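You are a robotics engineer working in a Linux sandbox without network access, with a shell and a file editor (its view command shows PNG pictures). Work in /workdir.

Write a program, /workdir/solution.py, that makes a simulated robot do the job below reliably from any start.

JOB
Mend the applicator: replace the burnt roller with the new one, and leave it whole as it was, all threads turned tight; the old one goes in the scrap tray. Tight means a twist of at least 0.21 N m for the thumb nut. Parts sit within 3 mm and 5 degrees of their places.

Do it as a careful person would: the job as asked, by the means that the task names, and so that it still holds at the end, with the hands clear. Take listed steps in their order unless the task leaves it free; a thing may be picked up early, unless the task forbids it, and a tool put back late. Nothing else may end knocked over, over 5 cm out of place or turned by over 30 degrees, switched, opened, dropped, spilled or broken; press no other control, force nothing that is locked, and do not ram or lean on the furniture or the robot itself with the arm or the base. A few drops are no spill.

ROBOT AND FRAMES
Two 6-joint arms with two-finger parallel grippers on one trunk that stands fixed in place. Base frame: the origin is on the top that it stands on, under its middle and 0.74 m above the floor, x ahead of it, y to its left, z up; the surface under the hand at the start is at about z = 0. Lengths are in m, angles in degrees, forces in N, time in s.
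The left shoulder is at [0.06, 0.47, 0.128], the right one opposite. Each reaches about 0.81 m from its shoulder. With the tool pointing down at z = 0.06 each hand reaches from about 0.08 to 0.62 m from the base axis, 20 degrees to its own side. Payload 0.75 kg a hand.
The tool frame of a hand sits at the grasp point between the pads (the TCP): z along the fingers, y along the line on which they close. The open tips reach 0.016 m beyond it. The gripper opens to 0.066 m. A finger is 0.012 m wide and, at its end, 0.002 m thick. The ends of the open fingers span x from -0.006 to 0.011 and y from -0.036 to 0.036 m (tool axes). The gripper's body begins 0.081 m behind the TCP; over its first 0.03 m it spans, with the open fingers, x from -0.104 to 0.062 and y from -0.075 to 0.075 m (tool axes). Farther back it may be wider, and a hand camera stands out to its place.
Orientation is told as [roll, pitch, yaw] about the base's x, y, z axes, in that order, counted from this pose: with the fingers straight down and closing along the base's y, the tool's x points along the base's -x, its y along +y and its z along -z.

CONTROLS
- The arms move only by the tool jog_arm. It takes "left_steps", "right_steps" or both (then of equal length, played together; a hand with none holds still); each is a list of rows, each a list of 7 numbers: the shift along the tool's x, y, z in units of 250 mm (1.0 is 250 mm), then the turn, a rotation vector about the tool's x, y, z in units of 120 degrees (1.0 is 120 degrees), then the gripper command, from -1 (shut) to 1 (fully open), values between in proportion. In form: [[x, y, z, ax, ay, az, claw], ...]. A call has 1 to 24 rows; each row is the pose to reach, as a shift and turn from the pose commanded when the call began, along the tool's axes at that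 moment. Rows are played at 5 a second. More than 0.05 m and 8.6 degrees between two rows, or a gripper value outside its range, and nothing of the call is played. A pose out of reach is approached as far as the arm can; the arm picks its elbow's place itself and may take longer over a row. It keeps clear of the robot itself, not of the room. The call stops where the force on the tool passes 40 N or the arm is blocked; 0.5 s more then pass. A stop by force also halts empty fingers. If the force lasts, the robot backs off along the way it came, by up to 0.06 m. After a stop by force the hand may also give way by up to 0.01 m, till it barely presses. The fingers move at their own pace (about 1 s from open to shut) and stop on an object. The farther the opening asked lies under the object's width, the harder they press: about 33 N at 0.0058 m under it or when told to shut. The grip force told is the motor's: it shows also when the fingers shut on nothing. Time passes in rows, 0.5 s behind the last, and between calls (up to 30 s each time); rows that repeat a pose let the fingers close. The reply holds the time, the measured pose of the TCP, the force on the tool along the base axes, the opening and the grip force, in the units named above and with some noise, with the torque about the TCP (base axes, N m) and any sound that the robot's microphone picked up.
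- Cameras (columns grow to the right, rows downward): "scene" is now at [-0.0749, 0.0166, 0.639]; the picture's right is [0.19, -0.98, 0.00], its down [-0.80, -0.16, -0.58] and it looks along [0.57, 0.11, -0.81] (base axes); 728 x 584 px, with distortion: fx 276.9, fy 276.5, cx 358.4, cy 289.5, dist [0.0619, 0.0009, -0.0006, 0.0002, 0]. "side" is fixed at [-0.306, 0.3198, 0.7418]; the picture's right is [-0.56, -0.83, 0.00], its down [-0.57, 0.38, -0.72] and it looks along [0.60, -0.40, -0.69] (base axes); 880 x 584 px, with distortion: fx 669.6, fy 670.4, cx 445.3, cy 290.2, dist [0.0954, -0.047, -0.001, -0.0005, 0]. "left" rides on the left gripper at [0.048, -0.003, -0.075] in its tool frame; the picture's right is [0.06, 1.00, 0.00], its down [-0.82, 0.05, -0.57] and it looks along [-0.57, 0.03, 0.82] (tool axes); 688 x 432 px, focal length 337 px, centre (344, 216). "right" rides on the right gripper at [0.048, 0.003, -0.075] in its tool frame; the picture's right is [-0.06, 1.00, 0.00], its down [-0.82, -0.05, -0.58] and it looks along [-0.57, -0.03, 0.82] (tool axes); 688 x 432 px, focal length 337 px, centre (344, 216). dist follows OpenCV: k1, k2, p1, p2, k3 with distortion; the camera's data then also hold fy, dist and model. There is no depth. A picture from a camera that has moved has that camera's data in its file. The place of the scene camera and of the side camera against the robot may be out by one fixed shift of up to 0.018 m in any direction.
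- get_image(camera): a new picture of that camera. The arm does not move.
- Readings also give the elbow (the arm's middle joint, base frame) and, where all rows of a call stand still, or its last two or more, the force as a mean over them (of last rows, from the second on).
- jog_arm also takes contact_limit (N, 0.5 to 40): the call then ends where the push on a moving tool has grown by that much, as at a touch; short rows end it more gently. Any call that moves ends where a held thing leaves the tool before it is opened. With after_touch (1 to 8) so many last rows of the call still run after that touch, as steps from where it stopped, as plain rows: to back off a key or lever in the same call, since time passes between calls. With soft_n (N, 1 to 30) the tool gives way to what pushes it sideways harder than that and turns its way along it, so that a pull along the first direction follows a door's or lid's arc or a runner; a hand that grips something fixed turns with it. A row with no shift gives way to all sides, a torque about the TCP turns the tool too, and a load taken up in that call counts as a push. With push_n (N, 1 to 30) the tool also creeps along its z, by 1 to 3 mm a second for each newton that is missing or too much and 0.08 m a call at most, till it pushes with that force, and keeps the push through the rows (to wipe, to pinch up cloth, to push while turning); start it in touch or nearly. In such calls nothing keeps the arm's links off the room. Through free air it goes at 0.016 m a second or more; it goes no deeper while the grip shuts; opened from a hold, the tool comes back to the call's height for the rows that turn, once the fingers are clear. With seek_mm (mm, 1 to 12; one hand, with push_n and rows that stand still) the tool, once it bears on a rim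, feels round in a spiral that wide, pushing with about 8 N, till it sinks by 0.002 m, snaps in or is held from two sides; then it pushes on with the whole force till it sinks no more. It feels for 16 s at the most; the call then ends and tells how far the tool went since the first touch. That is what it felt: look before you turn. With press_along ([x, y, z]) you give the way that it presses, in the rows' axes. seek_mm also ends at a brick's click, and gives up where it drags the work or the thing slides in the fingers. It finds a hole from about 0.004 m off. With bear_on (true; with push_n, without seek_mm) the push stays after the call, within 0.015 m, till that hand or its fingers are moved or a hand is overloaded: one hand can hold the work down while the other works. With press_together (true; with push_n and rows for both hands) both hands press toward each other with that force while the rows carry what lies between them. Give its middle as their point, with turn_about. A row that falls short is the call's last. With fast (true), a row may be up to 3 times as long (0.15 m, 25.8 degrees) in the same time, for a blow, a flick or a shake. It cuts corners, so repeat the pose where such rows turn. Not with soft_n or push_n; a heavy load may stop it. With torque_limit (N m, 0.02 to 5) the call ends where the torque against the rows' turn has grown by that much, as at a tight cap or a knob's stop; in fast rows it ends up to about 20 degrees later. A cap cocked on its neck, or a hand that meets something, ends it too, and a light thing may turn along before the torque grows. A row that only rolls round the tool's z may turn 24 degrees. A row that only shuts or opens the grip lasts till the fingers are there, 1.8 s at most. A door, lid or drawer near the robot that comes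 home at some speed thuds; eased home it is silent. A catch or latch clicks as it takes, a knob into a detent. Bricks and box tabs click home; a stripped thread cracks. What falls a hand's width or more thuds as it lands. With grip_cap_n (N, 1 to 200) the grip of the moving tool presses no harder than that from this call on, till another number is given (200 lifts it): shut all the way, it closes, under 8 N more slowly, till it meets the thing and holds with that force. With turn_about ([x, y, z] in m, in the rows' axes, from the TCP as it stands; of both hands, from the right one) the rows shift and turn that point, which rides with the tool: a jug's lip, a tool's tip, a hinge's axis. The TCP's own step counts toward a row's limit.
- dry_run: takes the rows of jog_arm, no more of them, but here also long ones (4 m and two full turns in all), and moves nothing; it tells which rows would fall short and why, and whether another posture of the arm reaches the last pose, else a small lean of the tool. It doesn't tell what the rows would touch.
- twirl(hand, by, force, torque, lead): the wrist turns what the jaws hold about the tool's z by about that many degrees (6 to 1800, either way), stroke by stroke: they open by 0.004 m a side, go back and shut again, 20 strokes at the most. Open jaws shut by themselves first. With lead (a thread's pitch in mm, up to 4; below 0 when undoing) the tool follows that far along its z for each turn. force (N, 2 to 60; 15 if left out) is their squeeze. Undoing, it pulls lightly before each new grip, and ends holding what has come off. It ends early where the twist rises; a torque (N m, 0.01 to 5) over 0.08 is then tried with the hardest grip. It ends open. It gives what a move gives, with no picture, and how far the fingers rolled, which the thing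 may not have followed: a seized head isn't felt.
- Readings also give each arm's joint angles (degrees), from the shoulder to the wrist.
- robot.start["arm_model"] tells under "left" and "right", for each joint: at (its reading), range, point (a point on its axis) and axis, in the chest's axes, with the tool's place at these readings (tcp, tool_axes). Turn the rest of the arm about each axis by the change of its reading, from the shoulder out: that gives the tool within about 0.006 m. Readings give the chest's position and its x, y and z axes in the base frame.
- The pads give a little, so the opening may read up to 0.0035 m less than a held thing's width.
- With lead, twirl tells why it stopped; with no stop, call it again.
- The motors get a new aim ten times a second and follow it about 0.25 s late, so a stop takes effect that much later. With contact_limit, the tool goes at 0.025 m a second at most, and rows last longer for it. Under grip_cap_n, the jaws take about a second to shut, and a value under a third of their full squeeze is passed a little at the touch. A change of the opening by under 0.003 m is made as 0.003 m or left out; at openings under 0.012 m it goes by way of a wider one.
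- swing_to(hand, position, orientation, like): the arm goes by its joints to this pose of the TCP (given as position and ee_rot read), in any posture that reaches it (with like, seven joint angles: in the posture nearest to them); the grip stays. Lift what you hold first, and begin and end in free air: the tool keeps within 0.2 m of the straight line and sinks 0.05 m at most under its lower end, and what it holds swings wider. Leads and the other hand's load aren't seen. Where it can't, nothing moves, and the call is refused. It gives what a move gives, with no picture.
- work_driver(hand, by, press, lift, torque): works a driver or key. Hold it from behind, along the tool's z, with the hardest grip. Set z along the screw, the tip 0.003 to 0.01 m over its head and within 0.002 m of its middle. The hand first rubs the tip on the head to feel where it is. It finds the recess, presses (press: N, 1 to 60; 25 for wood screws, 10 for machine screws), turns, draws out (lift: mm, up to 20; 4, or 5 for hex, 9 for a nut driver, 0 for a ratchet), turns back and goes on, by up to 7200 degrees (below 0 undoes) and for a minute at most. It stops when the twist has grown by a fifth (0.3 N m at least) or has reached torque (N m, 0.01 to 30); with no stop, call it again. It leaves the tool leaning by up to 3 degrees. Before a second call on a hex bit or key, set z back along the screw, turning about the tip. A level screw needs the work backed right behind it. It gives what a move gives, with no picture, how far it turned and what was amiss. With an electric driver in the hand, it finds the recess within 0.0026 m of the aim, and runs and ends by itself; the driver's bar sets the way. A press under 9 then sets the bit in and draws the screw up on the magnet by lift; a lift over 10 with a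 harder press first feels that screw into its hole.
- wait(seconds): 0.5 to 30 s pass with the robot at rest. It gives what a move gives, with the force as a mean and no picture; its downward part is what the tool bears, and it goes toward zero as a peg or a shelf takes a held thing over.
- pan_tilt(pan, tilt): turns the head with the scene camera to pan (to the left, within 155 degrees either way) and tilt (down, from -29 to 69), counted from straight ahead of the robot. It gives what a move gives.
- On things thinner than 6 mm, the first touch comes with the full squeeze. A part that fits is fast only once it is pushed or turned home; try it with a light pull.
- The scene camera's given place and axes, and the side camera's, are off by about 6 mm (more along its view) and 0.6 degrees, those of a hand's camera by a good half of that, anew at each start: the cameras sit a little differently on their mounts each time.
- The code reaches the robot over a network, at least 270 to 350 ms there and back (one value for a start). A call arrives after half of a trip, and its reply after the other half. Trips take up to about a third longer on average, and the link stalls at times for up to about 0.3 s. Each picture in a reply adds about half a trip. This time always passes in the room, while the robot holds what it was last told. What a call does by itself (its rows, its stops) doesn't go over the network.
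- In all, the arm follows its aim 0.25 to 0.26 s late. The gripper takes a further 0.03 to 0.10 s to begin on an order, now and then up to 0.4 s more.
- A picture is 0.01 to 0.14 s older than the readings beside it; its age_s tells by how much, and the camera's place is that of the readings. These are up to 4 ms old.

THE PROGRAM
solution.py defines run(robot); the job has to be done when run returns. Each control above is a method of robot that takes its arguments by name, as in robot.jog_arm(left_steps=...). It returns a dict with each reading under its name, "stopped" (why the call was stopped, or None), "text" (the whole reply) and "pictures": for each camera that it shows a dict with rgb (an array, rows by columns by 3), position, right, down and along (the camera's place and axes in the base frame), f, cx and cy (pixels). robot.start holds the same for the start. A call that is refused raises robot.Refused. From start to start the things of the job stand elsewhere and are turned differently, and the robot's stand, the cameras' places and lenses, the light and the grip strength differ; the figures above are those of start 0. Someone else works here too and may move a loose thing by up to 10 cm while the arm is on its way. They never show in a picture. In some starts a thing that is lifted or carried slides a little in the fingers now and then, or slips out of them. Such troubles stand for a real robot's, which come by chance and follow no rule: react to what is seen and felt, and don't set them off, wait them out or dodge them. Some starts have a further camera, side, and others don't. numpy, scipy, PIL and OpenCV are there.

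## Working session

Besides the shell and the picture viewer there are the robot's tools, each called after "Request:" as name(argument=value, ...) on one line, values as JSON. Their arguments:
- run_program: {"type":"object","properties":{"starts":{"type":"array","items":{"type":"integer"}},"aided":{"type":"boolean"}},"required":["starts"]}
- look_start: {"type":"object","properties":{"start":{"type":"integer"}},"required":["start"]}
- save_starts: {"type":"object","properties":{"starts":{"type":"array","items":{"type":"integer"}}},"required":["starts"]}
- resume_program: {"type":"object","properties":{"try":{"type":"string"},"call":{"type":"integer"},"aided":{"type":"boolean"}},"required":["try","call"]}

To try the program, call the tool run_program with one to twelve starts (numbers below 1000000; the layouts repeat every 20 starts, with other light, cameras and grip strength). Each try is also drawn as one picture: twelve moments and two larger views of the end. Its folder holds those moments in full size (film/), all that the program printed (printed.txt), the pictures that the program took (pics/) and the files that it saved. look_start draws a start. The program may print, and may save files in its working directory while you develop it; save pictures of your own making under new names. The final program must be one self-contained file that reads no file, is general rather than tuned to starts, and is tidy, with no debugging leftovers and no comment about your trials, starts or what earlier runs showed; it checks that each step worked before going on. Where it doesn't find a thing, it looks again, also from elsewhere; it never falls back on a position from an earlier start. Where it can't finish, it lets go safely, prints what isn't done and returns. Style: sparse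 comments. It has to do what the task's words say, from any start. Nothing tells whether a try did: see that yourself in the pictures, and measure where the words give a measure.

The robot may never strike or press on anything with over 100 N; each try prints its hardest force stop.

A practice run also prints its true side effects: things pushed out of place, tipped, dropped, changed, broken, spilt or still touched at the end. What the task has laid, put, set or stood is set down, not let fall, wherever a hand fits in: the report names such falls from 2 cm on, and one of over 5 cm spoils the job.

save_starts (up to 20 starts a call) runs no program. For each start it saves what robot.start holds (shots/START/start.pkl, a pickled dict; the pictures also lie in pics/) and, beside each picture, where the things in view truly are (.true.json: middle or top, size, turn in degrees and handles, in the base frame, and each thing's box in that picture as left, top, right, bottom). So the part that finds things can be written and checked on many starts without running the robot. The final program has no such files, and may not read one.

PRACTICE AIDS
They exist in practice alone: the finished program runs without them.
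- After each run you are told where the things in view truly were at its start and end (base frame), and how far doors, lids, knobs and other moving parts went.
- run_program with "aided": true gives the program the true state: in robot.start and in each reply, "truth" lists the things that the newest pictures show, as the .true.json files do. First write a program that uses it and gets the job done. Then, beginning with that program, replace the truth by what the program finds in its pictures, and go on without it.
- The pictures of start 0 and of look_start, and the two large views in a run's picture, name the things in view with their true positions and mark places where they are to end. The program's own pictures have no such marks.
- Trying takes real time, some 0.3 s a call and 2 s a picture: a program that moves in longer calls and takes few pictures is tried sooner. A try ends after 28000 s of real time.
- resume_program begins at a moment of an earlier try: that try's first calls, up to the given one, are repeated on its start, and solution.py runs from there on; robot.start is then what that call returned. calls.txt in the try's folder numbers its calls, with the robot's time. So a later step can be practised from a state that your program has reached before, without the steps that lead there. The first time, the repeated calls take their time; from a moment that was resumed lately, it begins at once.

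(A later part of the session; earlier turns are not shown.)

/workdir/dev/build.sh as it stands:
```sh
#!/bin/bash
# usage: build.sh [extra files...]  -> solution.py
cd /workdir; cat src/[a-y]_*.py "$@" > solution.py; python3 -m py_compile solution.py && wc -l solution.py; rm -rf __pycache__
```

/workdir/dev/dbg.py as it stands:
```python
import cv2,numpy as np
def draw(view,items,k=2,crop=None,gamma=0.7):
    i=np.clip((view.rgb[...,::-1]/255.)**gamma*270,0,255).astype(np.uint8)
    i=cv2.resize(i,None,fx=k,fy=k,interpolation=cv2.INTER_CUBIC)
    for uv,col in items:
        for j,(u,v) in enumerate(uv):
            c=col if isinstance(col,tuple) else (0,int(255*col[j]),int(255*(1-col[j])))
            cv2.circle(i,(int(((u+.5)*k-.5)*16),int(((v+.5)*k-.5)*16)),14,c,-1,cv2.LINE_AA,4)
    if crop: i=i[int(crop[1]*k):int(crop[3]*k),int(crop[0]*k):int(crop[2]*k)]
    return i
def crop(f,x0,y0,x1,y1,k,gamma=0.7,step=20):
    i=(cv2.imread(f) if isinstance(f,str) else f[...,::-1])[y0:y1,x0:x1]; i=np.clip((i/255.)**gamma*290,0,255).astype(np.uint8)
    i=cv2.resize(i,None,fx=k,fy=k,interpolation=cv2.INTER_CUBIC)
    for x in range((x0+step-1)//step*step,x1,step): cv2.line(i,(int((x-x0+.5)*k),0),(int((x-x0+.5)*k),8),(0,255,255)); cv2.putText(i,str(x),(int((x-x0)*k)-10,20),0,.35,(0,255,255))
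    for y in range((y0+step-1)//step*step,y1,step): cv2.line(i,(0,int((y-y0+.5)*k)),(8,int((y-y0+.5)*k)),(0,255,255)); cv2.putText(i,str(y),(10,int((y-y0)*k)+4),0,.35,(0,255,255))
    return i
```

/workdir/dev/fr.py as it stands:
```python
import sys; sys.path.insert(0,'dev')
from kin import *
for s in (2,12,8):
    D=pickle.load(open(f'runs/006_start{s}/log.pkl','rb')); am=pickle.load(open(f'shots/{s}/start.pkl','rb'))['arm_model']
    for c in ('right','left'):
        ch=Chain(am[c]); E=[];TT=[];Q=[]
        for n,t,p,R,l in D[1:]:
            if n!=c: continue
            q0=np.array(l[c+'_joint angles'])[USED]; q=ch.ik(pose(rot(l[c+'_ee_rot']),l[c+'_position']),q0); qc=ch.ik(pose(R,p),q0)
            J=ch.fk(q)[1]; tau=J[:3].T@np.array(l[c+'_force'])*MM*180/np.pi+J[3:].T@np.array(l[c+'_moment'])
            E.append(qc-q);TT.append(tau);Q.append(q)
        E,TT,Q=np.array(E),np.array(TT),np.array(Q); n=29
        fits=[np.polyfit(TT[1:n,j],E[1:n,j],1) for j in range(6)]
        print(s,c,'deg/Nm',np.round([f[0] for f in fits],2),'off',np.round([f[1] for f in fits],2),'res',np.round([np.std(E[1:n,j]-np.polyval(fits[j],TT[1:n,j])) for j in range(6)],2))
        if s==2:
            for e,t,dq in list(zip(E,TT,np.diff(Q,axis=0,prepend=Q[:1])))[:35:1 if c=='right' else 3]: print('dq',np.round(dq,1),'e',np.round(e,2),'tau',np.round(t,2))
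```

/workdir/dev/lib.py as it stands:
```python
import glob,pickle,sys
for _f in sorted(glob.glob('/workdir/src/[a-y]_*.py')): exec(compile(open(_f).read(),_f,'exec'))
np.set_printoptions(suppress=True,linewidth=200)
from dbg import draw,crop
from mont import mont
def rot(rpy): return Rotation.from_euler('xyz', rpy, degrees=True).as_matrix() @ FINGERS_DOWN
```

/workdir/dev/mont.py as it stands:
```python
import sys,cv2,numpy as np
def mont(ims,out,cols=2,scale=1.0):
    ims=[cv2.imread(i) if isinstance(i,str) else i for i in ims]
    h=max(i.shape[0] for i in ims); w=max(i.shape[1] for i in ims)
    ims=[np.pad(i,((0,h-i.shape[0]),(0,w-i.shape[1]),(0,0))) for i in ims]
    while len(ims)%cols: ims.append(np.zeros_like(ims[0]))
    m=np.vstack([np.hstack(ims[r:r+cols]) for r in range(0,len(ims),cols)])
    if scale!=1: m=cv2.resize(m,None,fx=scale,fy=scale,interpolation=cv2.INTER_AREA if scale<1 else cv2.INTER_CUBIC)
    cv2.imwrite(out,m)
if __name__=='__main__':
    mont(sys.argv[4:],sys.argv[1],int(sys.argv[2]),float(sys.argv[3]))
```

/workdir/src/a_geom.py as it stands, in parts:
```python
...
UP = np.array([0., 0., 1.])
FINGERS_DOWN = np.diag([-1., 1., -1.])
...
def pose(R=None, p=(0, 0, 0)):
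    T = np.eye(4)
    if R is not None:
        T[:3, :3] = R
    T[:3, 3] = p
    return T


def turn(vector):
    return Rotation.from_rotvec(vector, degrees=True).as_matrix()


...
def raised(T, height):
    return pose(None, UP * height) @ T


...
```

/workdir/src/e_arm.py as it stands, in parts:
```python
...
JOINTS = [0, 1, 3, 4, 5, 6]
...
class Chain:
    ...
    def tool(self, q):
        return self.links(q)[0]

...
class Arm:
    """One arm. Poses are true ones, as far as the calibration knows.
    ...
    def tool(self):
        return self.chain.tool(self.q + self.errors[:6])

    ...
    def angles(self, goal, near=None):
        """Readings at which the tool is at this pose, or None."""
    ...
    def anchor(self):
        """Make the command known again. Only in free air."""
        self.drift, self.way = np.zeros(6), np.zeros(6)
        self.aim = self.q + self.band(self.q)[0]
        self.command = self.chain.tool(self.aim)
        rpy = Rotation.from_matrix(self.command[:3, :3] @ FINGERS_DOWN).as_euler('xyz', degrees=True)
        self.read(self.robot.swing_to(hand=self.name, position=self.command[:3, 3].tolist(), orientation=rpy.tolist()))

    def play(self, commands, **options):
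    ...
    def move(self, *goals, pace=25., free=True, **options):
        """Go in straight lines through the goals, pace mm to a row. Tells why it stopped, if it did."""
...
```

View /workdir/runs/007_start0/film.png

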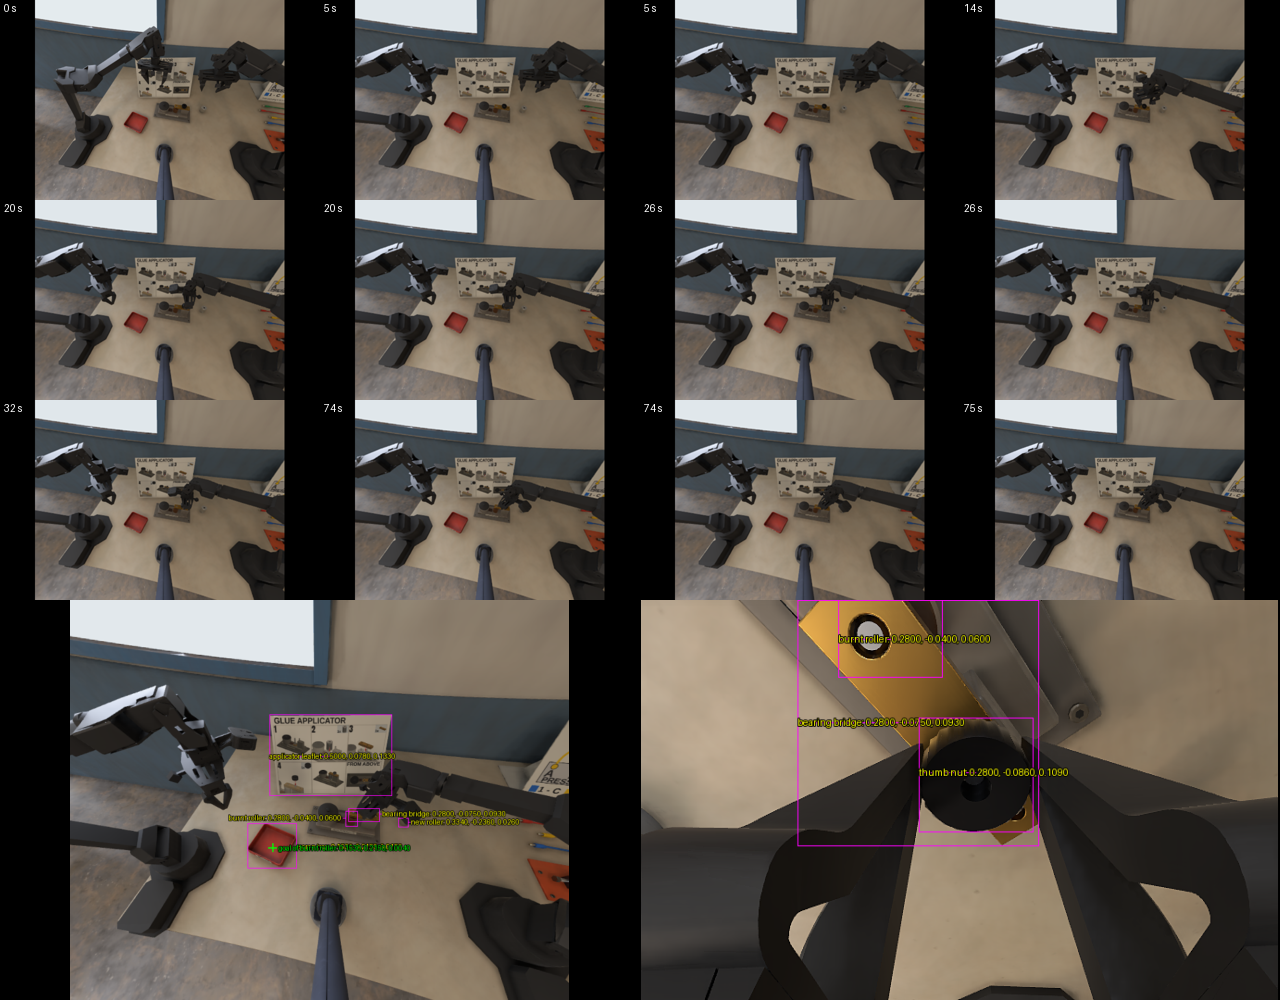

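```bash
cd /workdir/dev && cat > mv.py <<'EOF'
from lib import *
D=pickle.load(open(sys.argv[1]+'/log.pkl','rb'))
for n,q0,q,aim,way,drift,kw,r in D['moves']:
    print(n[0],'dq',np.round(q-q0,2),'way',way.astype(int),'e',np.round(aim-q,2),'drift',np.round(drift,2))
EOF
python3 mv.py ../runs/007_start0; cd ..; python3 dev/fr.py | head -60
```

```text
l dq [  1.92 -47.47  57.28  -0.03 -10.6  -43.19] way [ 1 -1  1  1  1 -1] e [ 0.05 -0.95 -0.1   0.22  0.43 -0.3 ] drift [-0.13  0.25 -0.28 -0.    0.03 -0.03]
r dq [ 11.5   14.81  -9.63  -0.11  -6.55 -78.82] way [ 1  1 -1  1 -1 -1] e [ 0.12  0.02 -0.99  0.15  0.14 -0.04] drift [-0.06  0.13  0.09 -0.08  0.54  0.23]
r dq [ 1.4  -4.39 10.12  4.44 -4.61 62.95] way [ 1 -1  1  1 -1  1] e [ 0.13 -2.33 -0.09  0.01 -0.2   0.33] drift [-0.05 -0.06 -0.27 -0.22  0.21  0.06]
r dq [ -4.43   0.61   4.27  -0.07  -5.67 -64.6 ] way [-1  1  1  1 -1 -1] e [-0.22 -0.28  0.06  0.08 -0.17 -0.3 ] drift [-0.04 -0.19 -0.12 -0.14  0.23 -0.03]
r dq [-0.03  0.25  2.39 -0.02 -2.54 -0.22] way [-1  1  1  1 -1 -1] e [-0.19 -0.22  0.09  0.24 -0.33 -0.19] drift [-0.01 -0.12 -0.09  0.02  0.08  0.08]
r dq [ 0.    0.19 -0.05  0.26 -0.01  0.35] way [ 1  1  1  1 -1  1] e [ 0.19 -0.34  0.17  0.14 -0.46  0.11] drift [ 0.01 -0.24 -0.01 -0.08 -0.06 -0.16]
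r dq [ 0.2   0.86  3.99 -0.3  -5.16 -0.52] way [ 1  1  1 -1 -1 -1] e [ 0.01 -0.14 -0.02 -0.06 -0.32 -0.18] drift [-0.17 -0.05 -0.2   0.16  0.08  0.09]
r dq [-0.39  0.03 -0.47  0.59  0.41  0.18] way [-1  1 -1  1  1  1] e [-0.14  0.02 -1.    0.04  0.22  0.44] drift [ 0.04  0.11  0.08 -0.18 -0.19  0.17]
r dq [ 0.31  0.37  0.28 -0.75 -0.39  0.28] way [ 1  1  1 -1 -1  1] e [ 0.13 -0.19  0.27 -0.   -0.47  0.23] drift [-0.05 -0.09  0.09  0.22 -0.07 -0.04]
r dq [-0.3   0.01  0.1   0.71  0.32 -0.49] way [-1 -1  1  1  1 -1] e [-0.03 -2.57  0.17  0.14  0.14 -0.03] drift [ 0.15 -0.3  -0.01 -0.08 -0.27  0.24]
r dq [ 0.31 -0.22 -0.92 -0.55 -0.58  0.46] way [ 1 -1 -1 -1 -1  1] e [ 0.22 -2.56 -0.28 -0.07 -0.3   0.33] drift [ 0.04 -0.29  0.8   0.15  0.11  0.06]
2 right deg/Nm [-0.26  0.2  -0.12 -0.19  0.1  -4.42] off [ 0.01 -1.25 -0.52  0.01  0.14  0.06] res [0.14 0.96 0.21 0.19 0.24 0.2 ]
dq [0. 0. 0. 0. 0. 0.] e [ 0.26 -0.36  0.38 -0.06 -0.62 -0.24] tau [-0.19 -2.04 -2.13 -0.1  -0.3   0.02]
dq [ 0.7  0.4  7.8 -3.  -7.1 -1.6] e [ 0.12  0.07 -0.2  -0.2  -0.02 -0.24] tau [-0.01 -2.49 -2.36 -0.02 -0.24  0.03]
dq [ 0.1  0.   0.1 -0.1 -0.1  0.1] e [ 0.05  0.05 -0.29 -0.1   0.09 -0.32] tau [-0.17 -2.22 -2.47 -0.05 -0.45  0.05]
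dq [-1.5  2.4 -5.5  5.3  4.1  2.8] e [-0.18  0.07 -1.32  0.25  0.55  0.21] tau [ 0.3   1.38  4.99 -0.08  2.94 -0.04]
dq [-0.  -0.9  2.4 -4.4  0.  -2.7] e [-0.1  -2.36  0.08 -0.03 -0.05 -0.06] tau [ 0.45 -0.67 -5.25  0.2  -3.67  0.03]
dq [ 2.5 -0.1  3.3 -0.1 -4.6  2.2] e [ 0.09 -1.83  0.16 -0.13 -0.41  0.04] tau [-0.18 -1.35 -4.77 -0.12 -2.66 -0.02]
dq [-3.4  0.1 -4.9  4.6  5.5 -4.1] e [-0.05 -1.56 -1.11  0.28  0.39  0.25] tau [ 0.27  2.56  3.31 -0.04  0.94  0.  ]
dq [-0.   0.  -0.2  0.2  0.3 -0. ] e [-0.01 -1.57 -0.88  0.08  0.14  0.28] tau [ 0.23  2.86  3.76 -0.06  1.12  0.04]
dq [ 0.1 -0.   4.2 -1.1 -5.7  2.1] e [ 0.26 -1.7   0.02 -0.2  -0.3   0.51] tau [-0.14 -0.89 -4.03 -0.02 -2.35 -0.03]
dq [ 2.5  0.2 -6.  -2.1  4.7  2.9] e [ 0.28  0.02 -1.47 -0.32  0.67  0.25] tau [-0.17  1.51  5.23 -0.    3.07 -0.02]
dq [-2.2 -1.5  7.5  2.8 -6.  -4.5] e [-0.29 -2.24 -0.21  0.34 -0.05 -0.28] tau [-0.04 -0.7  -5.36  0.02 -3.4   0.04]
dq [ 3.9  1.6 -6.9 -3.5  6.9  7.6] e [ 0.28  0.04 -1.35 -0.26  0.79  0.32] tau [ 0.27  1.52  5.12  0.21  3.03 -0.03]
dq [ 0.1  0.2 -0.3 -0.2  0.2  0.2] e [ 0.15 -0.12 -1.09 -0.07  0.57  0.09] tau [-0.34  2.07  5.73  0.    3.15 -0.  ]
dq [-3.3 -3.5  8.9  3.2 -7.4 -3.4] e [-0.1  -2.3   0.23  0.08 -0.43 -0.33] tau [ 0.13 -0.71 -5.18  0.06 -3.21 -0.03]
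dq [ 0.1 -0.   0.8 -1.  -1.4 -3.4] e [ 0.18 -1.3   0.09 -0.17 -0.31 -0.02] tau [-0.44 -1.25 -3.77 -0.09 -1.89  0.05]
dq [ 3.2  3.4 -7.1 -3.1  4.7  1.9] e [ 0.21 -0.16 -1.11 -0.1   0.43  0.14] tau [-0.34  1.66  5.27  0.03  3.01 -0.02]
dq [-1.4  0.4 -1.6  1.7  1.1 -2.1] e [-0.07  0.03 -1.25  0.12  0.54 -0.06] tau [-0.28  2.05  5.57 -0.16  3.04 -0.01]
dq [-0.1  0.  -0.1  0.1  0.1 -0.1] e [-0.02  0.   -1.16  0.02  0.48  0.  ] tau [0.42 1.79 5.47 0.15 3.11 0.02]
dq [-2.9  0.1  0.2  0.7  0.5 -1.7] e [ 0.07 -2.    0.09 -0.17  0.04  0.16] tau [-0.12 -1.17 -5.06 -0.11 -3.32  0.05]
dq [ 0.9 -0.9  2.2  2.6 -2.9  1. ] e [ 0.17 -2.46  0.31  0.16 -0.26  0.17] tau [-0.46 -0.84 -5.32 -0.16 -3.4  -0.01]
dq [-0.6  4.6 -5.1 -0.9  4.3 -1.8] e [-0.12 -0.31 -0.82 -0.06  0.09  0.03] tau [0.37 1.87 5.46 0.11 3.12 0.03]
dq [ 2.3 -2.5  1.1  0.1 -0.3  6.6] e [ 0.19 -2.55  0.19  0.02 -0.27  0.38] tau [-0.58 -1.15 -5.34 -0.25 -3.39 -0.02]
dq [ 0.  -0.3  0.4  0.  -0.3  0.2] e [ 0.19 -2.28 -0.17  0.01  0.02  0.19] tau [-0.26 -1.05 -5.56 -0.   -3.61  0.  ]
dq [-1.3 -0.   1.2 -1.7 -2.9 -5.2] e [-0.18 -0.78 -0.01  0.05 -0.15 -0.37] tau [ 0.24 -2.36 -3.6   0.2  -1.37  0.04]
dq [ 3.5 -0.5  1.2 -2.9  2.2  9. ] e [ 0.07 -2.22 -0.28 -0.1   0.42  0.06] tau [-0.5  -0.38 -4.21 -0.25 -3.13  0.02]
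dq [-2.8  0.1 -2.2  0.   2.8 -3.2] e [-0.15 -1.48 -1.11  0.04  0.43 -0.17] tau [-0.23  2.87  3.47 -0.08  0.9   0.03]
dq [-0.1 -2.8  4.2  2.6 -4.3 -1. ] e [-0.1  -2.58  0.24  0.48 -0.29 -0.29] tau [ 0.06 -0.62 -4.83  0.02 -3.14  0.03]
dq [ 0.  -0.1  0.   0.2 -0.  -0. ] e [-0.1  -2.48  0.19  0.28 -0.25 -0.28] tau [-0.27 -0.61 -4.96 -0.17 -3.29  0.01]
dq [-1.4  0.   1.8 -1.5 -1.9 -3.3] e [-0.15 -0.46  0.3  -0.02 -0.43 -0.16] tau [ 0.24 -1.65 -1.46  0.16  0.04  0.03]
dq [ 1.  -0.1 -0.7  1.1  0.9  1.3] e [ 0.12 -0.43 -1.14  0.18  0.48 -0.1 ] tau [-0.08  1.67  4.51 -0.16  2.29 -0.05]
dq [ 0.   0.1 -0.1 -0.   0.1  0. ] e [ 0.09 -0.48 -1.05  0.19  0.34 -0.13] tau [ 0.    1.93  4.76 -0.04  2.33 -0.01]
dq [ 0.   0.  -3.5 -0.   3.6 -0. ] e [ 0.09 -0.79 -0.99  0.2   0.39 -0.12] tau [-0.45  2.36  4.72 -0.3   2.16 -0.02]
dq [-0.  -0.1 -0.   0.  -0.1 -0. ] e [ 0.09 -0.7  -0.97  0.19  0.48 -0.12] tau [ 0.01  2.22  4.6  -0.03  2.17 -0.02]
dq [ 0.   0.  -0.1 -0.   0.1  0. ] e [ 0.08 -0.75 -0.9   0.19  0.36 -0.13] tau [ 0.57  0.95  2.47  0.31  1.12 -0.03]
dq [ -3.3 -41.9  28.5   0.2  13.   21.2] e [-0.17 -1.   -0.16  0.05  0.31  0.14] tau [ 0.33 -0.15 -3.99  0.26 -2.61 -0.05]
2 left deg/Nm [-0.35  0.14 -0.12 -0.07  0.09 -5.96] off [-0.04 -1.15 -0.22  0.11 -0.15 -0.07] res [0.13 0.98 0.23 0.12 0.26 0.19]
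dq [0. 0. 0. 0. 0. 0.] e [ 0.25 -0.17 -0.88 -0.11 -0.25 -0.15] tau [-0.23  1.59  5.06 -0.06  3.34  0.03]
dq [ 0.1  1.5 -2.8 -1.1  2.2 -2.2] e [ 0.11 -0.27 -0.84  0.04  0.09 -0.52] tau [-0.61  1.34  4.54 -0.19  2.78  0.03]
dq [-4.   3.2 -9.9  3.5  6.8 -5.9] e [-0.23 -0.08 -1.13  0.24  0.34 -0.55] tau [ 0.21  2.1   5.6  -0.14  3.12  0.05]
dq [ 1.4  1.5 -1.4 -4.2 -1.3 -1.4] e [-0.02 -0.08 -1.05  0.07 -0.19 -0.42] tau [-0.37  2.03  5.45  0.11  3.41  0.11]
dq [-0.   0.1 -0.   0.  -0.2 -0. ] e [-0.02 -0.14 -0.84  0.3  -0.21 -0.45] tau [-0.5   1.51  5.05 -0.21  3.42  0.05]
dq [-2.9  1.7  0.4  1.9  1.2 -6.7] e [-0.23 -0.23  0.3   0.27  0.01 -0.08] tau [ 0.21 -1.93 -1.96  0.04 -0.79  0.01]
dq [ 3.5 -1.   6.2 -3.6 -7.9  1.5] e [ 0.17 -2.43  0.35 -0.12 -0.6   0.28] tau [-0.26 -1.08 -5.61 -0.13 -3.37 -0.05]
dq [-2.7  0.   0.8  1.2 -0.8  0.6] e [-0.18 -1.43  0.29  0.03 -0.41  0.35] tau [ 0.02 -0.87 -2.93 -0.08 -1.66 -0.01]
dq [-1.3 -0.7 -1.6  1.5  4.8 -3.6] e [-0.31 -2.48 -0.4   0.33 -0.03 -0.52] tau [ 0.25  2.99  2.19  0.05 -0.27  0.03]
dq [-0.1  0.3 -0.6  0.1  0.7 -0.1] e [-0.13 -0.31 -0.67  0.1   0.06 -0.22] tau [0.37 1.61 4.94 0.12 2.71 0.04]
dq [-0.  -0.   0.1  0.  -0.2 -0. ] e [ 0.32 -1.58  0.27 -0.37 -0.33  0.46] tau [-0.35 -1.08 -3.8  -0.06 -2.09 -0.02]
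dq [-0.  -0.   0.  -0.1 -0.  -0. ] e [ 0.12 -1.9  -0.92 -0.    0.22  0.11] tau [-0.21  1.3  -0.69 -0.02 -1.16 -0.03]
12 right deg/Nm [-0.35  0.19 -0.12 -0.19  0.09 -4.25] off [-0.06 -1.15 -0.53  0.07  0.05 -0.07] res [0.16 0.86 0.27 0.17 0.25 0.25]
12 left deg/Nm [-0.37  0.17 -0.11 -0.28  0.05 -4.47] off [ 0.   -1.13 -0.33  0.    0.04  0.02] res [0.12 0.97 0.2  0.2  0.25 0.17]
8 right deg/Nm [-0.36  0.23 -0.12  0.02  0.07 -4.22] off [ 0.05 -1.34 -0.26  0.04 -0.04  0.05] res [0.13 0.95 0.29 0.22 0.28 0.21]
8 left deg/Nm [-0.54 -0.03 -0.12 -0.22  0.08 -5.82] off [-0.01 -1.12 -0.25  0.04 -0.06 -0.03] res [0.13 0.98 0.23 0.15 0.25 0.2 ]
```

```bash
cd /workdir && cat > dev/exp2.py <<'EOF'


def down(x, y, z, yaw):
    return pose(turn(UP * yaw) @ FINGERS_DOWN, (x, y, z))

def run(robot):
    L, R = Arm(robot, 'left'), Arm(robot, 'right')
    for a in (L, R): a.anchor()
    L.move(down(0.16, 0.28, 0.28, -45))
    R.move(down(0.25, -0.07, 0.2, 90)); R.anchor()
    base = R.aim.copy(); out = []
    for j, amp, st in ((0, .6, .1), (1, 1.8, .3), (2, 1.2, .15), (3, .6, .1), (4, .8, .1), (5, .6, .15)):
        n = int(round(amp / st))
        for k in list(range(0, n + 1)) + list(range(n - 1, -n - 1, -1)) + list(range(-n + 1, n + 1)) + [0]:
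            aim = base + np.eye(6)[j] * k * st
            R.play([R.chain.tool(aim)] * 2)
            out.append((j, aim - base, R.q - base, np.array(R.reply['right_joint angles'])[JOINTS] - base, R.reply['right_force'], R.reply['right_moment']))
    pickle.dump(out, open('stair.pkl', 'wb'))
EOF
dev/build.sh dev/exp2.py dev/harness.py
```

```text
664 solution.py
```

Request:
run_program(starts=[0], aided=true)

```text
start 0: the program ran to its end; ended at 256 s after 207 calls; force stops 0; side effects: none; picture: runs/008_start0/film.png
truly, at the start (base frame, m): new roller middle [0.334, -0.236, 0.026], turned 151.0 degrees; bearing bridge middle [0.28, -0.075, 0.093], turned -90.0 degrees; thumb nut middle [0.28, -0.086, 0.109], turned -90.0 degrees; burnt roller middle [0.28, -0.04, 0.06], turned -90.0 degrees; scrap tray top [0.153, 0.215, 0.004], turned -104.0 degrees; applicator leaflet middle [0.5, 0.078, 0.133], turned -79.0 degrees; scrap tray middle [0.153, 0.215, 0.015], turned -104.0 degrees
truly, at the end (base frame, m): new roller middle [0.334, -0.236, 0.026], turned 151.0 degrees; bearing bridge middle [0.28, -0.075, 0.093], turned -90.0 degrees; thumb nut middle [0.28, -0.086, 0.109], turned -90.0 degrees; burnt roller middle [0.28, -0.04, 0.06], turned -90.0 degrees; scrap tray top [0.153, 0.215, 0.004], turned -104.0 degrees; scrap tray middle [0.153, 0.215, 0.015], turned -104.0 degrees; applicator leaflet middle [0.5, 0.078, 0.133], turned -79.0 degrees
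   #3 left move to [160. 280. 280.] miss [-1.   0.7 -0.2 -0.  -0.1 -0.5] F [2.9, -8.1, 5.3] w 65.9
   #4 right move to [250. -70. 200.] miss [ 1.5  1.8  1.   0.5 -0.5 -0.1] F [-6.1, -13.7, -5.1] w 65.9
calls 207 pictures 0 cpu 1
```

```bash
cd /workdir/dev && cat > st.py <<'EOF'
from lib import *
D=pickle.load(open(sys.argv[1]+'/stair.pkl','rb'))
im=np.full((800,1200,3),255,np.uint8)
cols=[(0,0,255),(0,160,0),(255,0,0),(0,160,200),(200,0,200),(120,120,120)]
for j in range(6):
    d=[x for x in D if x[0]==j]; x0,y0=(j%3)*400,(j//3)*400; n=len(d); amp=max(abs(x[1][j]) for x in d); m=d[0][2]
    def P(i,v): return (int(x0+10+380*i/n),int(y0+200-180*v/amp))
    for i in range(n-1):
        cv2.line(im,P(i,d[i][1][j]),P(i+1,d[i+1][1][j]),(0,0,0))
        for k in range(6): cv2.line(im,P(i,d[i][2][k]-m[k]),P(i+1,d[i+1][2][k]-m[k]),cols[k],2 if k==j else 1)
    cv2.putText(im,'j%d amp %.1f start %.2f'%(j,amp,m[j]),(x0+10,y0+15),0,.5,cols[j])
cv2.imwrite('m.png',im)
EOF
python3 st.py $(ls -d ../runs/*_start0 | tail -1)
```

```text
(no output)
```

View /workdir/dev/m.png

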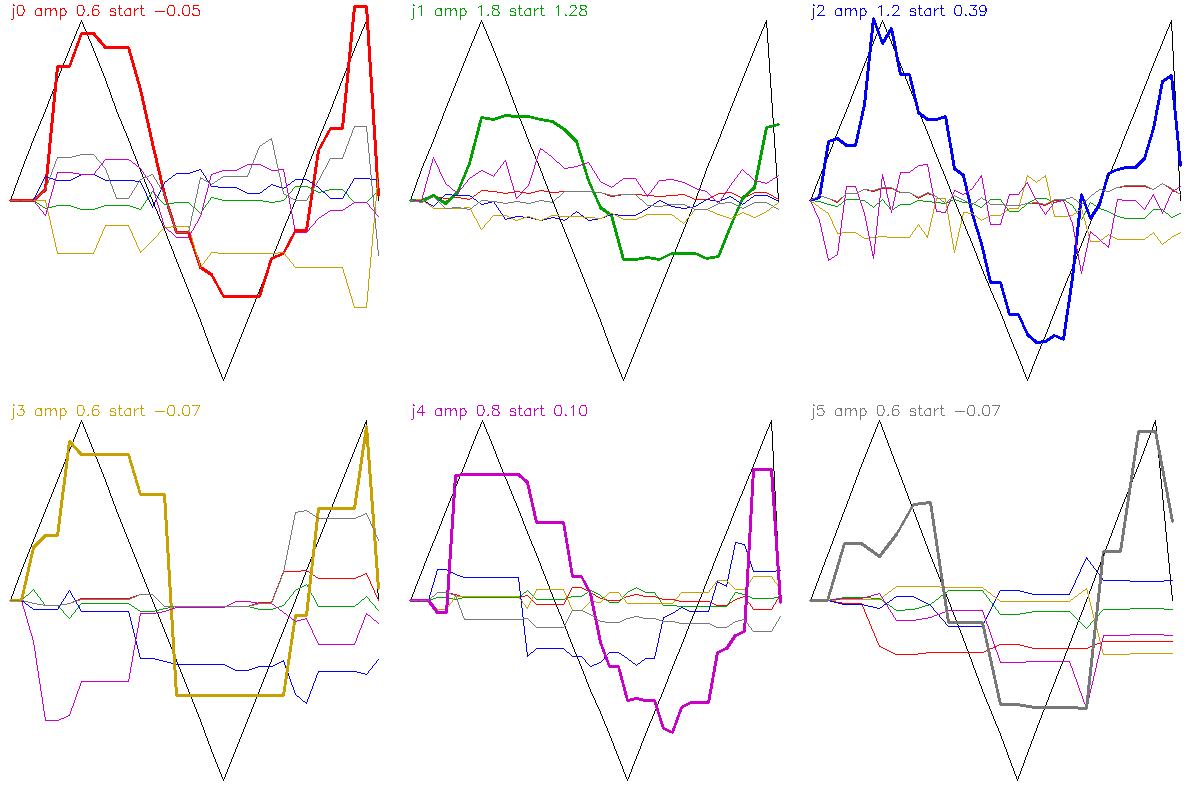

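```bash
cd /workdir/dev && python3 - <<'EOF'
from lib import *
D=pickle.load(open('../runs/008_start0/stair.pkl','rb'))
for j in (0,2,4):
  for x in D:
    if x[0]==j: print(j,'%5.2f'%x[1][j],np.round(x[2],2),np.round(x[3],2),x[4])
EOF
```

```text
0  0.00 [-0.05  1.24  0.36  0.09 -0.13 -0.05] [-0.04  1.3   0.27  0.06 -0.11 -0.  ] [4.4, 9.3, 4.5]
0  0.10 [-0.05  1.24  0.36  0.09 -0.13 -0.05] [-0.04  1.3   0.27  0.06 -0.11 -0.  ] [4.9, 9.0, 4.4]
0  0.20 [-0.05  1.24  0.36  0.09 -0.13 -0.05] [-0.04  1.3   0.27  0.06 -0.11 -0.  ] [3.1, 5.6, 2.8]
0  0.30 [-0.01  1.21  0.44  0.09 -0.18 -0.01] [-0.04  1.3   0.37  0.06 -0.11 -0.  ] [4.9, 8.8, 4.1]
0  0.40 [ 0.4   1.22  0.42 -0.09 -0.03  0.1 ] [ 0.36  1.3   0.37 -0.04 -0.01 -0.  ] [-2.0, -4.6, -4.6]
0  0.50 [ 0.4   1.22  0.42 -0.09 -0.03  0.1 ] [ 0.36  1.3   0.37 -0.04 -0.01 -0.  ] [-1.5, -4.5, -5.5]
0  0.60 [ 0.51  1.21  0.44 -0.09 -0.04  0.11] [ 0.46  1.3   0.37 -0.04 -0.01 -0.  ] [-1.4, -5.7, -4.6]
0  0.50 [ 0.51  1.21  0.44 -0.09 -0.04  0.11] [ 0.46  1.3   0.37 -0.04 -0.01 -0.  ] [-1.8, -3.3, -2.8]
0  0.40 [ 0.46  1.22  0.42 -0.    0.01  0.06] [ 0.46  1.3   0.37 -0.04 -0.01 -0.  ] [-4.1, -7.1, -6.6]
0  0.30 [ 0.46  1.22  0.42  0.    0.01 -0.04] [ 0.46  1.3   0.37 -0.04 -0.01 -0.  ] [-0.9, -0.1, -1.7]
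0  0.20 [ 0.46  1.22  0.42  0.    0.01 -0.04] [ 0.46  1.3   0.37 -0.04 -0.01 -0.  ] [-0.7, 0.5, -2.6]
0  0.10 [ 0.32  1.21  0.42 -0.09 -0.02  0.02] [ 0.26  1.3   0.37 -0.04 -0.01 -0.  ] [1.9, 4.9, 2.5]
0  0.00 [ 0.14  1.27  0.33 -0.05 -0.08  0.04] [ 0.16  1.3   0.37 -0.04 -0.21 -0.  ] [3.0, 8.2, 3.6]
0 -0.10 [-0.03  1.22  0.42 -0.   -0.21 -0.03] [-0.04  1.3   0.37 -0.04 -0.21 -0.  ] [2.2, 6.1, 2.7]
0 -0.20 [-0.16  1.23  0.45 -0.   -0.25 -0.15] [-0.14  1.3   0.37 -0.04 -0.21 -0.2 ] [2.4, 5.8, 2.1]
0 -0.30 [-0.16  1.23  0.45 -0.   -0.25 -0.15] [-0.14  1.3   0.37 -0.04 -0.21 -0.2 ] [3.0, 4.8, 2.5]
0 -0.40 [-0.27  1.2   0.46 -0.14 -0.18  0.03] [-0.24  1.3   0.37 -0.14 -0.11 -0.  ] [-0.6, 0.6, -1.1]
0 -0.50 [-0.29  1.25  0.4  -0.09 -0.04  0.01] [-0.24  1.3   0.37 -0.14 -0.01 -0.  ] [-2.9, -3.4, -4.2]
0 -0.60 [-0.37  1.24  0.4  -0.09 -0.03  0.03] [-0.34  1.3   0.37 -0.14 -0.01 -0.  ] [-3.7, -6.0, -4.9]
0 -0.50 [-0.37  1.24  0.4  -0.09 -0.03  0.03] [-0.34  1.3   0.37 -0.14 -0.01 -0.  ] [-2.8, -5.8, -5.8]
0 -0.40 [-0.37  1.24  0.38 -0.09 -0.01  0.03] [-0.34  1.3   0.37 -0.14 -0.01 -0.  ] [-0.5, -2.8, -3.4]
0 -0.30 [-0.37  1.24  0.38 -0.09 -0.01  0.13] [-0.34  1.3   0.37 -0.14 -0.01  0.1 ] [1.3, 1.1, -0.6]
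0 -0.20 [-0.24  1.23  0.41 -0.09 -0.03  0.16] [-0.24  1.3   0.37 -0.14 -0.01  0.2 ] [1.0, 0.0, -0.7]
0 -0.10 [-0.23  1.24  0.4  -0.09 -0.03 -0.02] [-0.24  1.3   0.37 -0.14 -0.01 -0.  ] [1.6, 3.0, 1.3]
0  0.00 [-0.15  1.28  0.43 -0.14 -0.23 -0.05] [-0.14  1.3   0.47 -0.14 -0.31 -0.  ] [5.5, 8.9, 3.9]
0  0.10 [-0.15  1.28  0.43 -0.14 -0.23 -0.05] [-0.14  1.3   0.47 -0.14 -0.31 -0.  ] [5.9, 9.5, 5.2]
0  0.20 [ 0.12  1.26  0.4  -0.14 -0.19  0.02] [ 0.06  1.3   0.47 -0.14 -0.31 -0.  ] [3.5, 5.7, 1.6]
0  0.30 [ 0.19  1.28  0.36 -0.14 -0.16  0.09] [ 0.16  1.3   0.47 -0.14 -0.31  0.1 ] [1.9, 1.6, -0.8]
0  0.40 [ 0.19  1.28  0.36 -0.14 -0.16  0.09] [ 0.16  1.3   0.47 -0.14 -0.31  0.1 ] [2.1, 1.5, -0.3]
0  0.50 [ 0.6   1.23  0.43 -0.27 -0.13  0.2 ] [ 0.56  1.2   0.47 -0.24 -0.21  0.2 ] [0.2, -0.1, -2.6]
0  0.60 [ 0.6   1.23  0.43 -0.27 -0.13  0.2 ] [ 0.56  1.2   0.47 -0.24 -0.21  0.2 ] [0.3, -1.0, -1.9]
0  0.00 [-0.03  1.27  0.42  0.18 -0.18 -0.23] [-0.04  1.3   0.47  0.26 -0.21 -0.2 ] [-2.2, -0.6, -2.5]
2  0.00 [-0.04  2.04  0.39  0.15  0.07 -0.24] [-0.04  2.    0.37  0.06  0.09 -0.2 ] [1.4, 5.1, -1.2]
2  0.15 [-0.01  2.03  0.41  0.11 -0.07 -0.21] [-0.04  2.    0.37  0.06 -0.11 -0.2 ] [5.7, 11.6, 3.9]
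2  0.30 [-0.02  2.01  0.78  0.06 -0.33 -0.22] [-0.04  2.    0.77  0.06 -0.31 -0.2 ] [7.1, 15.6, 3.3]
2  0.45 [-0.05  1.99  0.8  -0.07 -0.29 -0.25] [-0.04  2.    0.77 -0.04 -0.31 -0.2 ] [5.8, 10.7, 2.4]
2  0.60 [ 0.01  2.04  0.75 -0.06  0.16 -0.19] [-0.04  2.    0.77 -0.04  0.09 -0.2 ] [0.8, 1.6, -4.4]
2  0.75 [ 0.01  2.04  0.75 -0.06  0.16 -0.19] [-0.04  2.    0.77 -0.04  0.09 -0.2 ] [5.0, 10.9, 2.9]
2  0.90 [ 0.03  2.04  1.03 -0.1  -0.02 -0.17] [-0.04  2.    1.07 -0.04 -0.11 -0.2 ] [7.2, 13.8, 4.4]
2  1.05 [ 0.02  1.99  1.6  -0.1  -0.32 -0.17] [-0.04  2.    1.57 -0.04 -0.31 -0.2 ] [8.2, 15.9, 5.1]
2  1.20 [ 0.04  2.04  1.43 -0.09  0.24 -0.16] [-0.04  2.    1.47 -0.04  0.19 -0.2 ] [4.7, 8.5, 1.0]
2  1.05 [ 0.04  1.97  1.53 -0.1  -0.02 -0.16] [-0.04  2.    1.47 -0.04  0.09 -0.2 ] [2.3, 1.1, -3.7]
2  0.90 [ 0.01  2.01  1.22 -0.1   0.25 -0.19] [-0.04  2.    1.17 -0.04  0.19 -0.2 ] [-1.7, -1.9, -5.9]
2  0.75 [ 0.01  2.01  1.22 -0.1   0.25 -0.19] [-0.04  2.    1.17 -0.04  0.19 -0.2 ] [1.9, 3.9, -2.7]
2  0.60 [-0.02  2.03  0.98 -0.01  0.29 -0.22] [-0.04  2.    0.97 -0.04  0.29 -0.2 ] [0.0, -2.3, -5.8]
2  0.45 [ 0.01  2.03  0.93 -0.1   0.31 -0.19] [-0.04  2.    0.87 -0.04  0.29 -0.2 ] [-1.5, -2.0, -6.7]
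2  0.30 [-0.01  2.03  0.93  0.16 -0.01 -0.21] [-0.04  2.    0.87  0.16 -0.01 -0.2 ] [4.1, 7.2, 1.3]
2  0.15 [-0.06  2.01  0.95  0.16 -0.01 -0.26] [-0.04  2.    0.87  0.16 -0.01 -0.2 ] [-0.1, 3.1, -4.0]
2  0.00 [-0.01  2.04  0.6  -0.2   0.13 -0.21] [-0.04  2.    0.57 -0.14  0.09 -0.2 ] [1.2, 2.2, -4.1]
2 -0.15 [-0.04  2.02  0.55  0.07  0.1  -0.24] [-0.04  2.    0.57  0.06  0.09 -0.2 ] [0.9, 2.3, -4.4]
2 -0.30 [-0.07  2.01  0.3   0.06  0.15 -0.27] [-0.04  2.    0.27  0.06  0.09 -0.2 ] [0.3, -1.1, -5.6]
2 -0.45 [-0.02  1.99  0.1   0.02  0.23 -0.22] [-0.04  2.    0.07  0.06  0.19 -0.2 ] [-0.2, -1.1, -7.4]
2 -0.60 [-0.07  2.04 -0.16  0.05 -0.09 -0.27] [-0.04  2.   -0.13  0.06 -0.11 -0.2 ] [6.3, 10.1, 0.2]
2 -0.75 [-0.07  2.04 -0.16  0.05 -0.09 -0.27] [-0.04  2.   -0.13  0.06 -0.11 -0.2 ] [1.7, 1.0, -4.9]
2 -0.90 [-0.07  1.96 -0.38  0.09  0.1  -0.27] [-0.04  2.   -0.43  0.06  0.09 -0.2 ] [-0.8, -0.8, -6.8]
2 -1.05 [-0.07  1.96 -0.38  0.09  0.1  -0.27] [-0.04  2.   -0.43  0.06  0.09 -0.2 ] [-0.8, -1.3, -6.6]
2 -1.20 [-0.06  2.01 -0.51  0.32  0.18 -0.26] [-0.04  2.   -0.53  0.26  0.19 -0.2 ] [1.7, 3.9, -1.8]
2 -1.05 [-0.06  2.05 -0.56  0.27  0.06 -0.26] [-0.04  2.   -0.53  0.26 -0.01 -0.2 ] [4.6, 8.6, 0.5]
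2 -0.90 [-0.07  2.05 -0.55  0.31 -0.03 -0.27] [-0.04  2.   -0.53  0.26 -0.11 -0.2 ] [3.3, 7.2, -1.1]
2 -0.75 [-0.04  2.02 -0.51  0.05  0.05 -0.24] [-0.04  2.   -0.53  0.06 -0.01 -0.2 ] [3.1, 5.9, -1.6]
2 -0.60 [-0.03  2.04 -0.54  0.05  0.06 -0.23] [-0.04  2.   -0.53  0.06 -0.01 -0.2 ] [6.4, 14.3, 3.3]
2 -0.45 [-0.02  2.   -0.13  0.05 -0.09 -0.22] [-0.04  2.   -0.13  0.06 -0.11 -0.2 ] [8.1, 14.3, 3.4]
2 -0.30 [-0.07  1.91  0.43  0.1  -0.42 -0.27] [-0.04  2.    0.27  0.06 -0.41 -0.2 ] [9.3, 15.9, 4.3]
2 -0.15 [-0.01  2.02  0.27 -0.12 -0.14 -0.21] [-0.04  2.    0.37 -0.14 -0.21 -0.2 ] [4.4, 6.6, -1.2]
2  0.00 [ 0.03  1.98  0.36 -0.12 -0.2  -0.17] [ 0.06  2.    0.37 -0.14 -0.21 -0.2 ] [7.2, 13.2, 3.1]
2  0.15 [ 0.02  1.96  0.56 -0.08 -0.25 -0.18] [ 0.06  2.    0.47 -0.14 -0.21 -0.2 ] [6.7, 15.4, 4.0]
2  0.30 [ 0.04  1.93  0.6  -0.11  0.07 -0.16] [ 0.06  2.    0.47 -0.14  0.09 -0.2 ] [0.2, 1.5, -3.6]
2  0.45 [ 0.06  1.92  0.61 -0.11  0.06 -0.14] [ 0.06  2.    0.47 -0.14  0.09 -0.2 ] [5.2, 10.3, 2.0]
2  0.60 [ 0.06  1.92  0.61 -0.11  0.06 -0.14] [ 0.06  2.    0.47 -0.14  0.09 -0.2 ] [4.6, 11.9, 1.7]
2  0.75 [ 0.06  1.92  0.67 -0.11  0.01 -0.14] [ 0.06  2.    0.57 -0.14  0.09 -0.2 ] [5.3, 11.7, 3.1]
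2  0.90 [ 0.03  1.98  0.87 -0.06  0.1  -0.17] [ 0.06  2.    0.87 -0.14  0.09 -0.2 ] [7.1, 13.4, 3.9]
2  1.05 [ 0.07  1.97  1.18 -0.15 -0.02 -0.13] [ 0.06  2.    1.17 -0.14 -0.01 -0.2 ] [6.9, 13.7, 3.3]
2  1.20 [ 0.03  1.92  1.22 -0.1   0.12 -0.16] [-0.04  2.    1.17 -0.04  0.19 -0.2 ] [2.2, 3.8, -1.3]
2  0.00 [ 0.    1.95  0.62 -0.07  0.16 -0.2 ] [-0.04  2.    0.57 -0.14  0.19 -0.2 ] [-0.7, -1.1, -4.6]
4  0.00 [ 0.    1.93  0.37 -0.03  0.1   0.  ] [ 0.06  2.    0.27 -0.04  0.09 -0.  ] [5.0, 8.2, 1.6]
4  0.10 [ 0.    1.93  0.37 -0.03  0.1   0.  ] [ 0.06  2.    0.27 -0.04  0.09 -0.  ] [4.8, 8.0, 0.7]
4  0.20 [ 0.    1.93  0.37 -0.03  0.1   0.  ] [ 0.06  2.    0.27 -0.04  0.09 -0.  ] [3.4, 9.3, 1.8]
4  0.30 [ 0.04  1.95  0.51 -0.07  0.05  0.03] [ 0.06  2.    0.47 -0.04 -0.01 -0.  ] [7.3, 15.9, 3.7]
4  0.40 [ 0.04  1.95  0.51 -0.07  0.05  0.03] [ 0.06  2.    0.47 -0.04 -0.01 -0.  ] [6.8, 14.9, 4.0]
4  0.50 [ 0.03  1.94  0.49 -0.01  0.66  0.03] [ 0.06  2.    0.47 -0.04  0.59 -0.  ] [3.9, 7.9, 0.6]
4  0.60 [ 0.02  1.95  0.47 -0.01  0.66 -0.09] [-0.04  2.    0.47 -0.04  0.59 -0.1 ] [2.6, 5.8, -1.9]
4  0.70 [ 0.02  1.95  0.47 -0.01  0.66 -0.09] [-0.04  2.    0.47 -0.04  0.59 -0.1 ] [2.0, 6.0, -2.0]
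4  0.80 [ 0.02  1.95  0.47 -0.01  0.66 -0.09] [-0.04  2.    0.47 -0.04  0.59 -0.1 ] [3.4, 5.2, -1.5]
4  0.70 [ 0.02  1.95  0.47 -0.01  0.66 -0.09] [-0.04  2.    0.47 -0.04  0.59 -0.1 ] [1.6, 5.5, -1.1]
4  0.60 [ 0.02  1.95  0.47 -0.01  0.66 -0.09] [-0.04  2.    0.47 -0.04  0.59 -0.1 ] [2.4, 5.8, -1.1]
4  0.50 [ 0.02  1.95  0.47 -0.01  0.66 -0.09] [-0.04  2.    0.47 -0.04  0.59 -0.1 ] [1.7, 3.0, -2.0]
4  0.40 [ 0.02  1.95  0.47 -0.01  0.66 -0.09] [-0.04  2.    0.47 -0.04  0.59 -0.1 ] [-0.6, -0.3, -4.9]
4  0.30 [ 0.02  1.98  0.12 -0.07  0.63 -0.08] [-0.04  2.    0.07 -0.04  0.59 -0.1 ] [-1.8, -3.4, -5.7]
4  0.20 [-0.02  1.94  0.16  0.02  0.45 -0.12] [-0.04  2.    0.07 -0.04  0.49 -0.1 ] [2.9, 6.6, 1.0]
4  0.10 [-0.02  1.94  0.16  0.02  0.45 -0.12] [-0.04  2.    0.07 -0.04  0.49 -0.1 ] [2.1, 6.5, 0.5]
4  0.00 [-0.02  1.94  0.16  0.02  0.45 -0.12] [-0.04  2.    0.07 -0.04  0.49 -0.1 ] [2.0, 5.9, 0.7]
4 -0.10 [-0.02  1.94  0.16  0.02  0.45 -0.12] [-0.04  2.    0.07 -0.04  0.49 -0.1 ] [1.7, 6.3, 0.6]
4 -0.20 [ 0.06  1.95  0.12 -0.08  0.21 -0.04] [-0.04  2.    0.07 -0.04  0.19 -0.1 ] [4.2, 13.6, 3.2]
4 -0.30 [ 0.06  1.95  0.12 -0.08  0.21 -0.04] [-0.04  2.    0.07 -0.04  0.19 -0.1 ] [3.9, 9.3, 2.0]
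4 -0.40 [ 0.04  1.98  0.08 -0.03  0.13 -0.06] [-0.04  2.    0.07 -0.04  0.09 -0.1 ] [4.0, 7.3, 1.8]
4 -0.50 [ 0.01  1.95  0.1  -0.04 -0.09 -0.09] [-0.04  2.    0.07 -0.04 -0.11 -0.1 ] [1.8, 2.9, -3.6]
4 -0.60 [ 0.    1.93  0.14  0.01 -0.19 -0.1 ] [-0.04  2.    0.07 -0.04 -0.21 -0.1 ] [2.9, 7.0, 0.2]
4 -0.70 [ 0.    1.93  0.14  0.01 -0.19 -0.1 ] [-0.04  2.    0.07 -0.04 -0.21 -0.1 ] [2.4, 6.9, 0.7]
4 -0.80 [ 0.02  1.97  0.11 -0.04 -0.34 -0.08] [-0.04  2.    0.07 -0.04 -0.31 -0.1 ] [3.9, 8.4, 3.0]
4 -0.70 [ 0.03  1.99  0.08 -0.04 -0.33 -0.07] [-0.04  2.    0.07 -0.04 -0.41 -0.1 ] [4.6, 10.1, 2.0]
4 -0.60 [ 0.02  1.97  0.11 -0.04 -0.34 -0.08] [-0.04  2.    0.07 -0.04 -0.41 -0.1 ] [4.5, 10.1, 1.9]
4 -0.50 [ 0.02  1.97  0.11 -0.04 -0.34 -0.08] [-0.04  2.    0.07 -0.04 -0.41 -0.1 ] [4.2, 10.8, 3.2]
4 -0.40 [ 0.    1.91  0.29 -0.04 -0.46 -0.09] [-0.04  2.    0.17 -0.04 -0.51 -0.1 ] [6.0, 14.1, 4.2]
4 -0.30 [ 0.    1.91  0.31 -0.04 -0.48 -0.09] [-0.04  2.    0.27 -0.04 -0.51 -0.1 ] [5.7, 13.5, 4.6]
4 -0.20 [-0.    1.91  0.34  0.01 -0.37 -0.1 ] [-0.04  2.    0.27 -0.04 -0.31 -0.1 ] [2.4, 6.3, -0.5]
4 -0.10 [-0.    1.91  0.32  0.01 -0.35 -0.1 ] [-0.04  2.    0.27 -0.04 -0.31 -0.1 ] [3.0, 5.6, -1.3]
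4  0.00 [-0.    1.91  0.32  0.01 -0.35 -0.1 ] [-0.04  2.    0.27 -0.04 -0.31 -0.1 ] [3.8, 10.4, 1.8]
4  0.10 [-0.    1.91  0.32  0.01 -0.35 -0.1 ] [-0.04  2.    0.27 -0.04 -0.31 -0.1 ] [4.4, 10.9, 1.8]
4  0.20 [-0.02  1.91  0.45  0.06 -0.13 -0.12] [-0.04  2.    0.37  0.06 -0.11 -0.1 ] [1.8, 8.0, -0.8]
4  0.30 [-0.02  1.91  0.44  0.06 -0.11 -0.12] [-0.04  2.    0.37  0.06 -0.11 -0.1 ] [4.9, 11.0, 0.7]
4  0.40 [ 0.01  1.97  0.63  0.02 -0.05 -0.09] [-0.04  2.    0.67  0.06 -0.11 -0.1 ] [5.5, 14.3, 2.8]
4  0.50 [ 0.02  1.96  0.62  0.02 -0.04 -0.08] [-0.04  2.    0.67  0.06 -0.11 -0.1 ] [4.3, 9.5, 0.3]
4  0.60 [-0.04  1.94  0.5   0.08  0.68 -0.14] [-0.04  2.    0.47  0.06  0.69 -0.1 ] [-0.7, 0.0, -5.6]
4  0.70 [-0.04  1.94  0.5   0.08  0.68 -0.14] [-0.04  2.    0.47  0.06  0.69 -0.1 ] [0.7, 4.3, -2.5]
4  0.80 [-0.04  1.94  0.5   0.08  0.68 -0.14] [-0.04  2.    0.47  0.06  0.69 -0.1 ] [2.3, 4.9, -3.1]
4  0.00 [ 0.03  1.95  0.5   0.02  0.09 -0.07] [-0.04  2.    0.47  0.06  0.09 -0.1 ] [3.0, 7.4, 0.5]
```

```bash
cd /workdir && cat > dev/exp3.py <<'EOF'


def down(x, y, z, yaw):
    return pose(turn(UP * yaw) @ FINGERS_DOWN, (x, y, z))

def run(robot):
    L, R = Arm(robot, 'left'), Arm(robot, 'right')
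    for a in (L, R): a.anchor()
    L.move(down(0.16, 0.28, 0.28, -45))
    rng = np.random.default_rng(int(abs(R.q[0]) * 100))
    for a in (R, L):
        a.anchor()
        for k in range(14):
            while True:
                g = down(rng.uniform(.13, .3), a.side * rng.uniform(-.05, .3), rng.uniform(.14, .17), -a.side * rng.uniform(30, 100))
                if a.angles(raised(g, .05)) is not None: break
            a.move(raised(g, .05), free=False); a.move(raised(g, .025), free=False)
            for z in (.015, .01, .005, 0): a.move(raised(g, z), free=False)
            a.move(raised(g, .015), free=False)
        a.move(down(0.16, a.side * 0.28, 0.28, -45 * a.side))
EOF
dev/build.sh dev/exp3.py dev/harness.py
```

```text
666 solution.py
```

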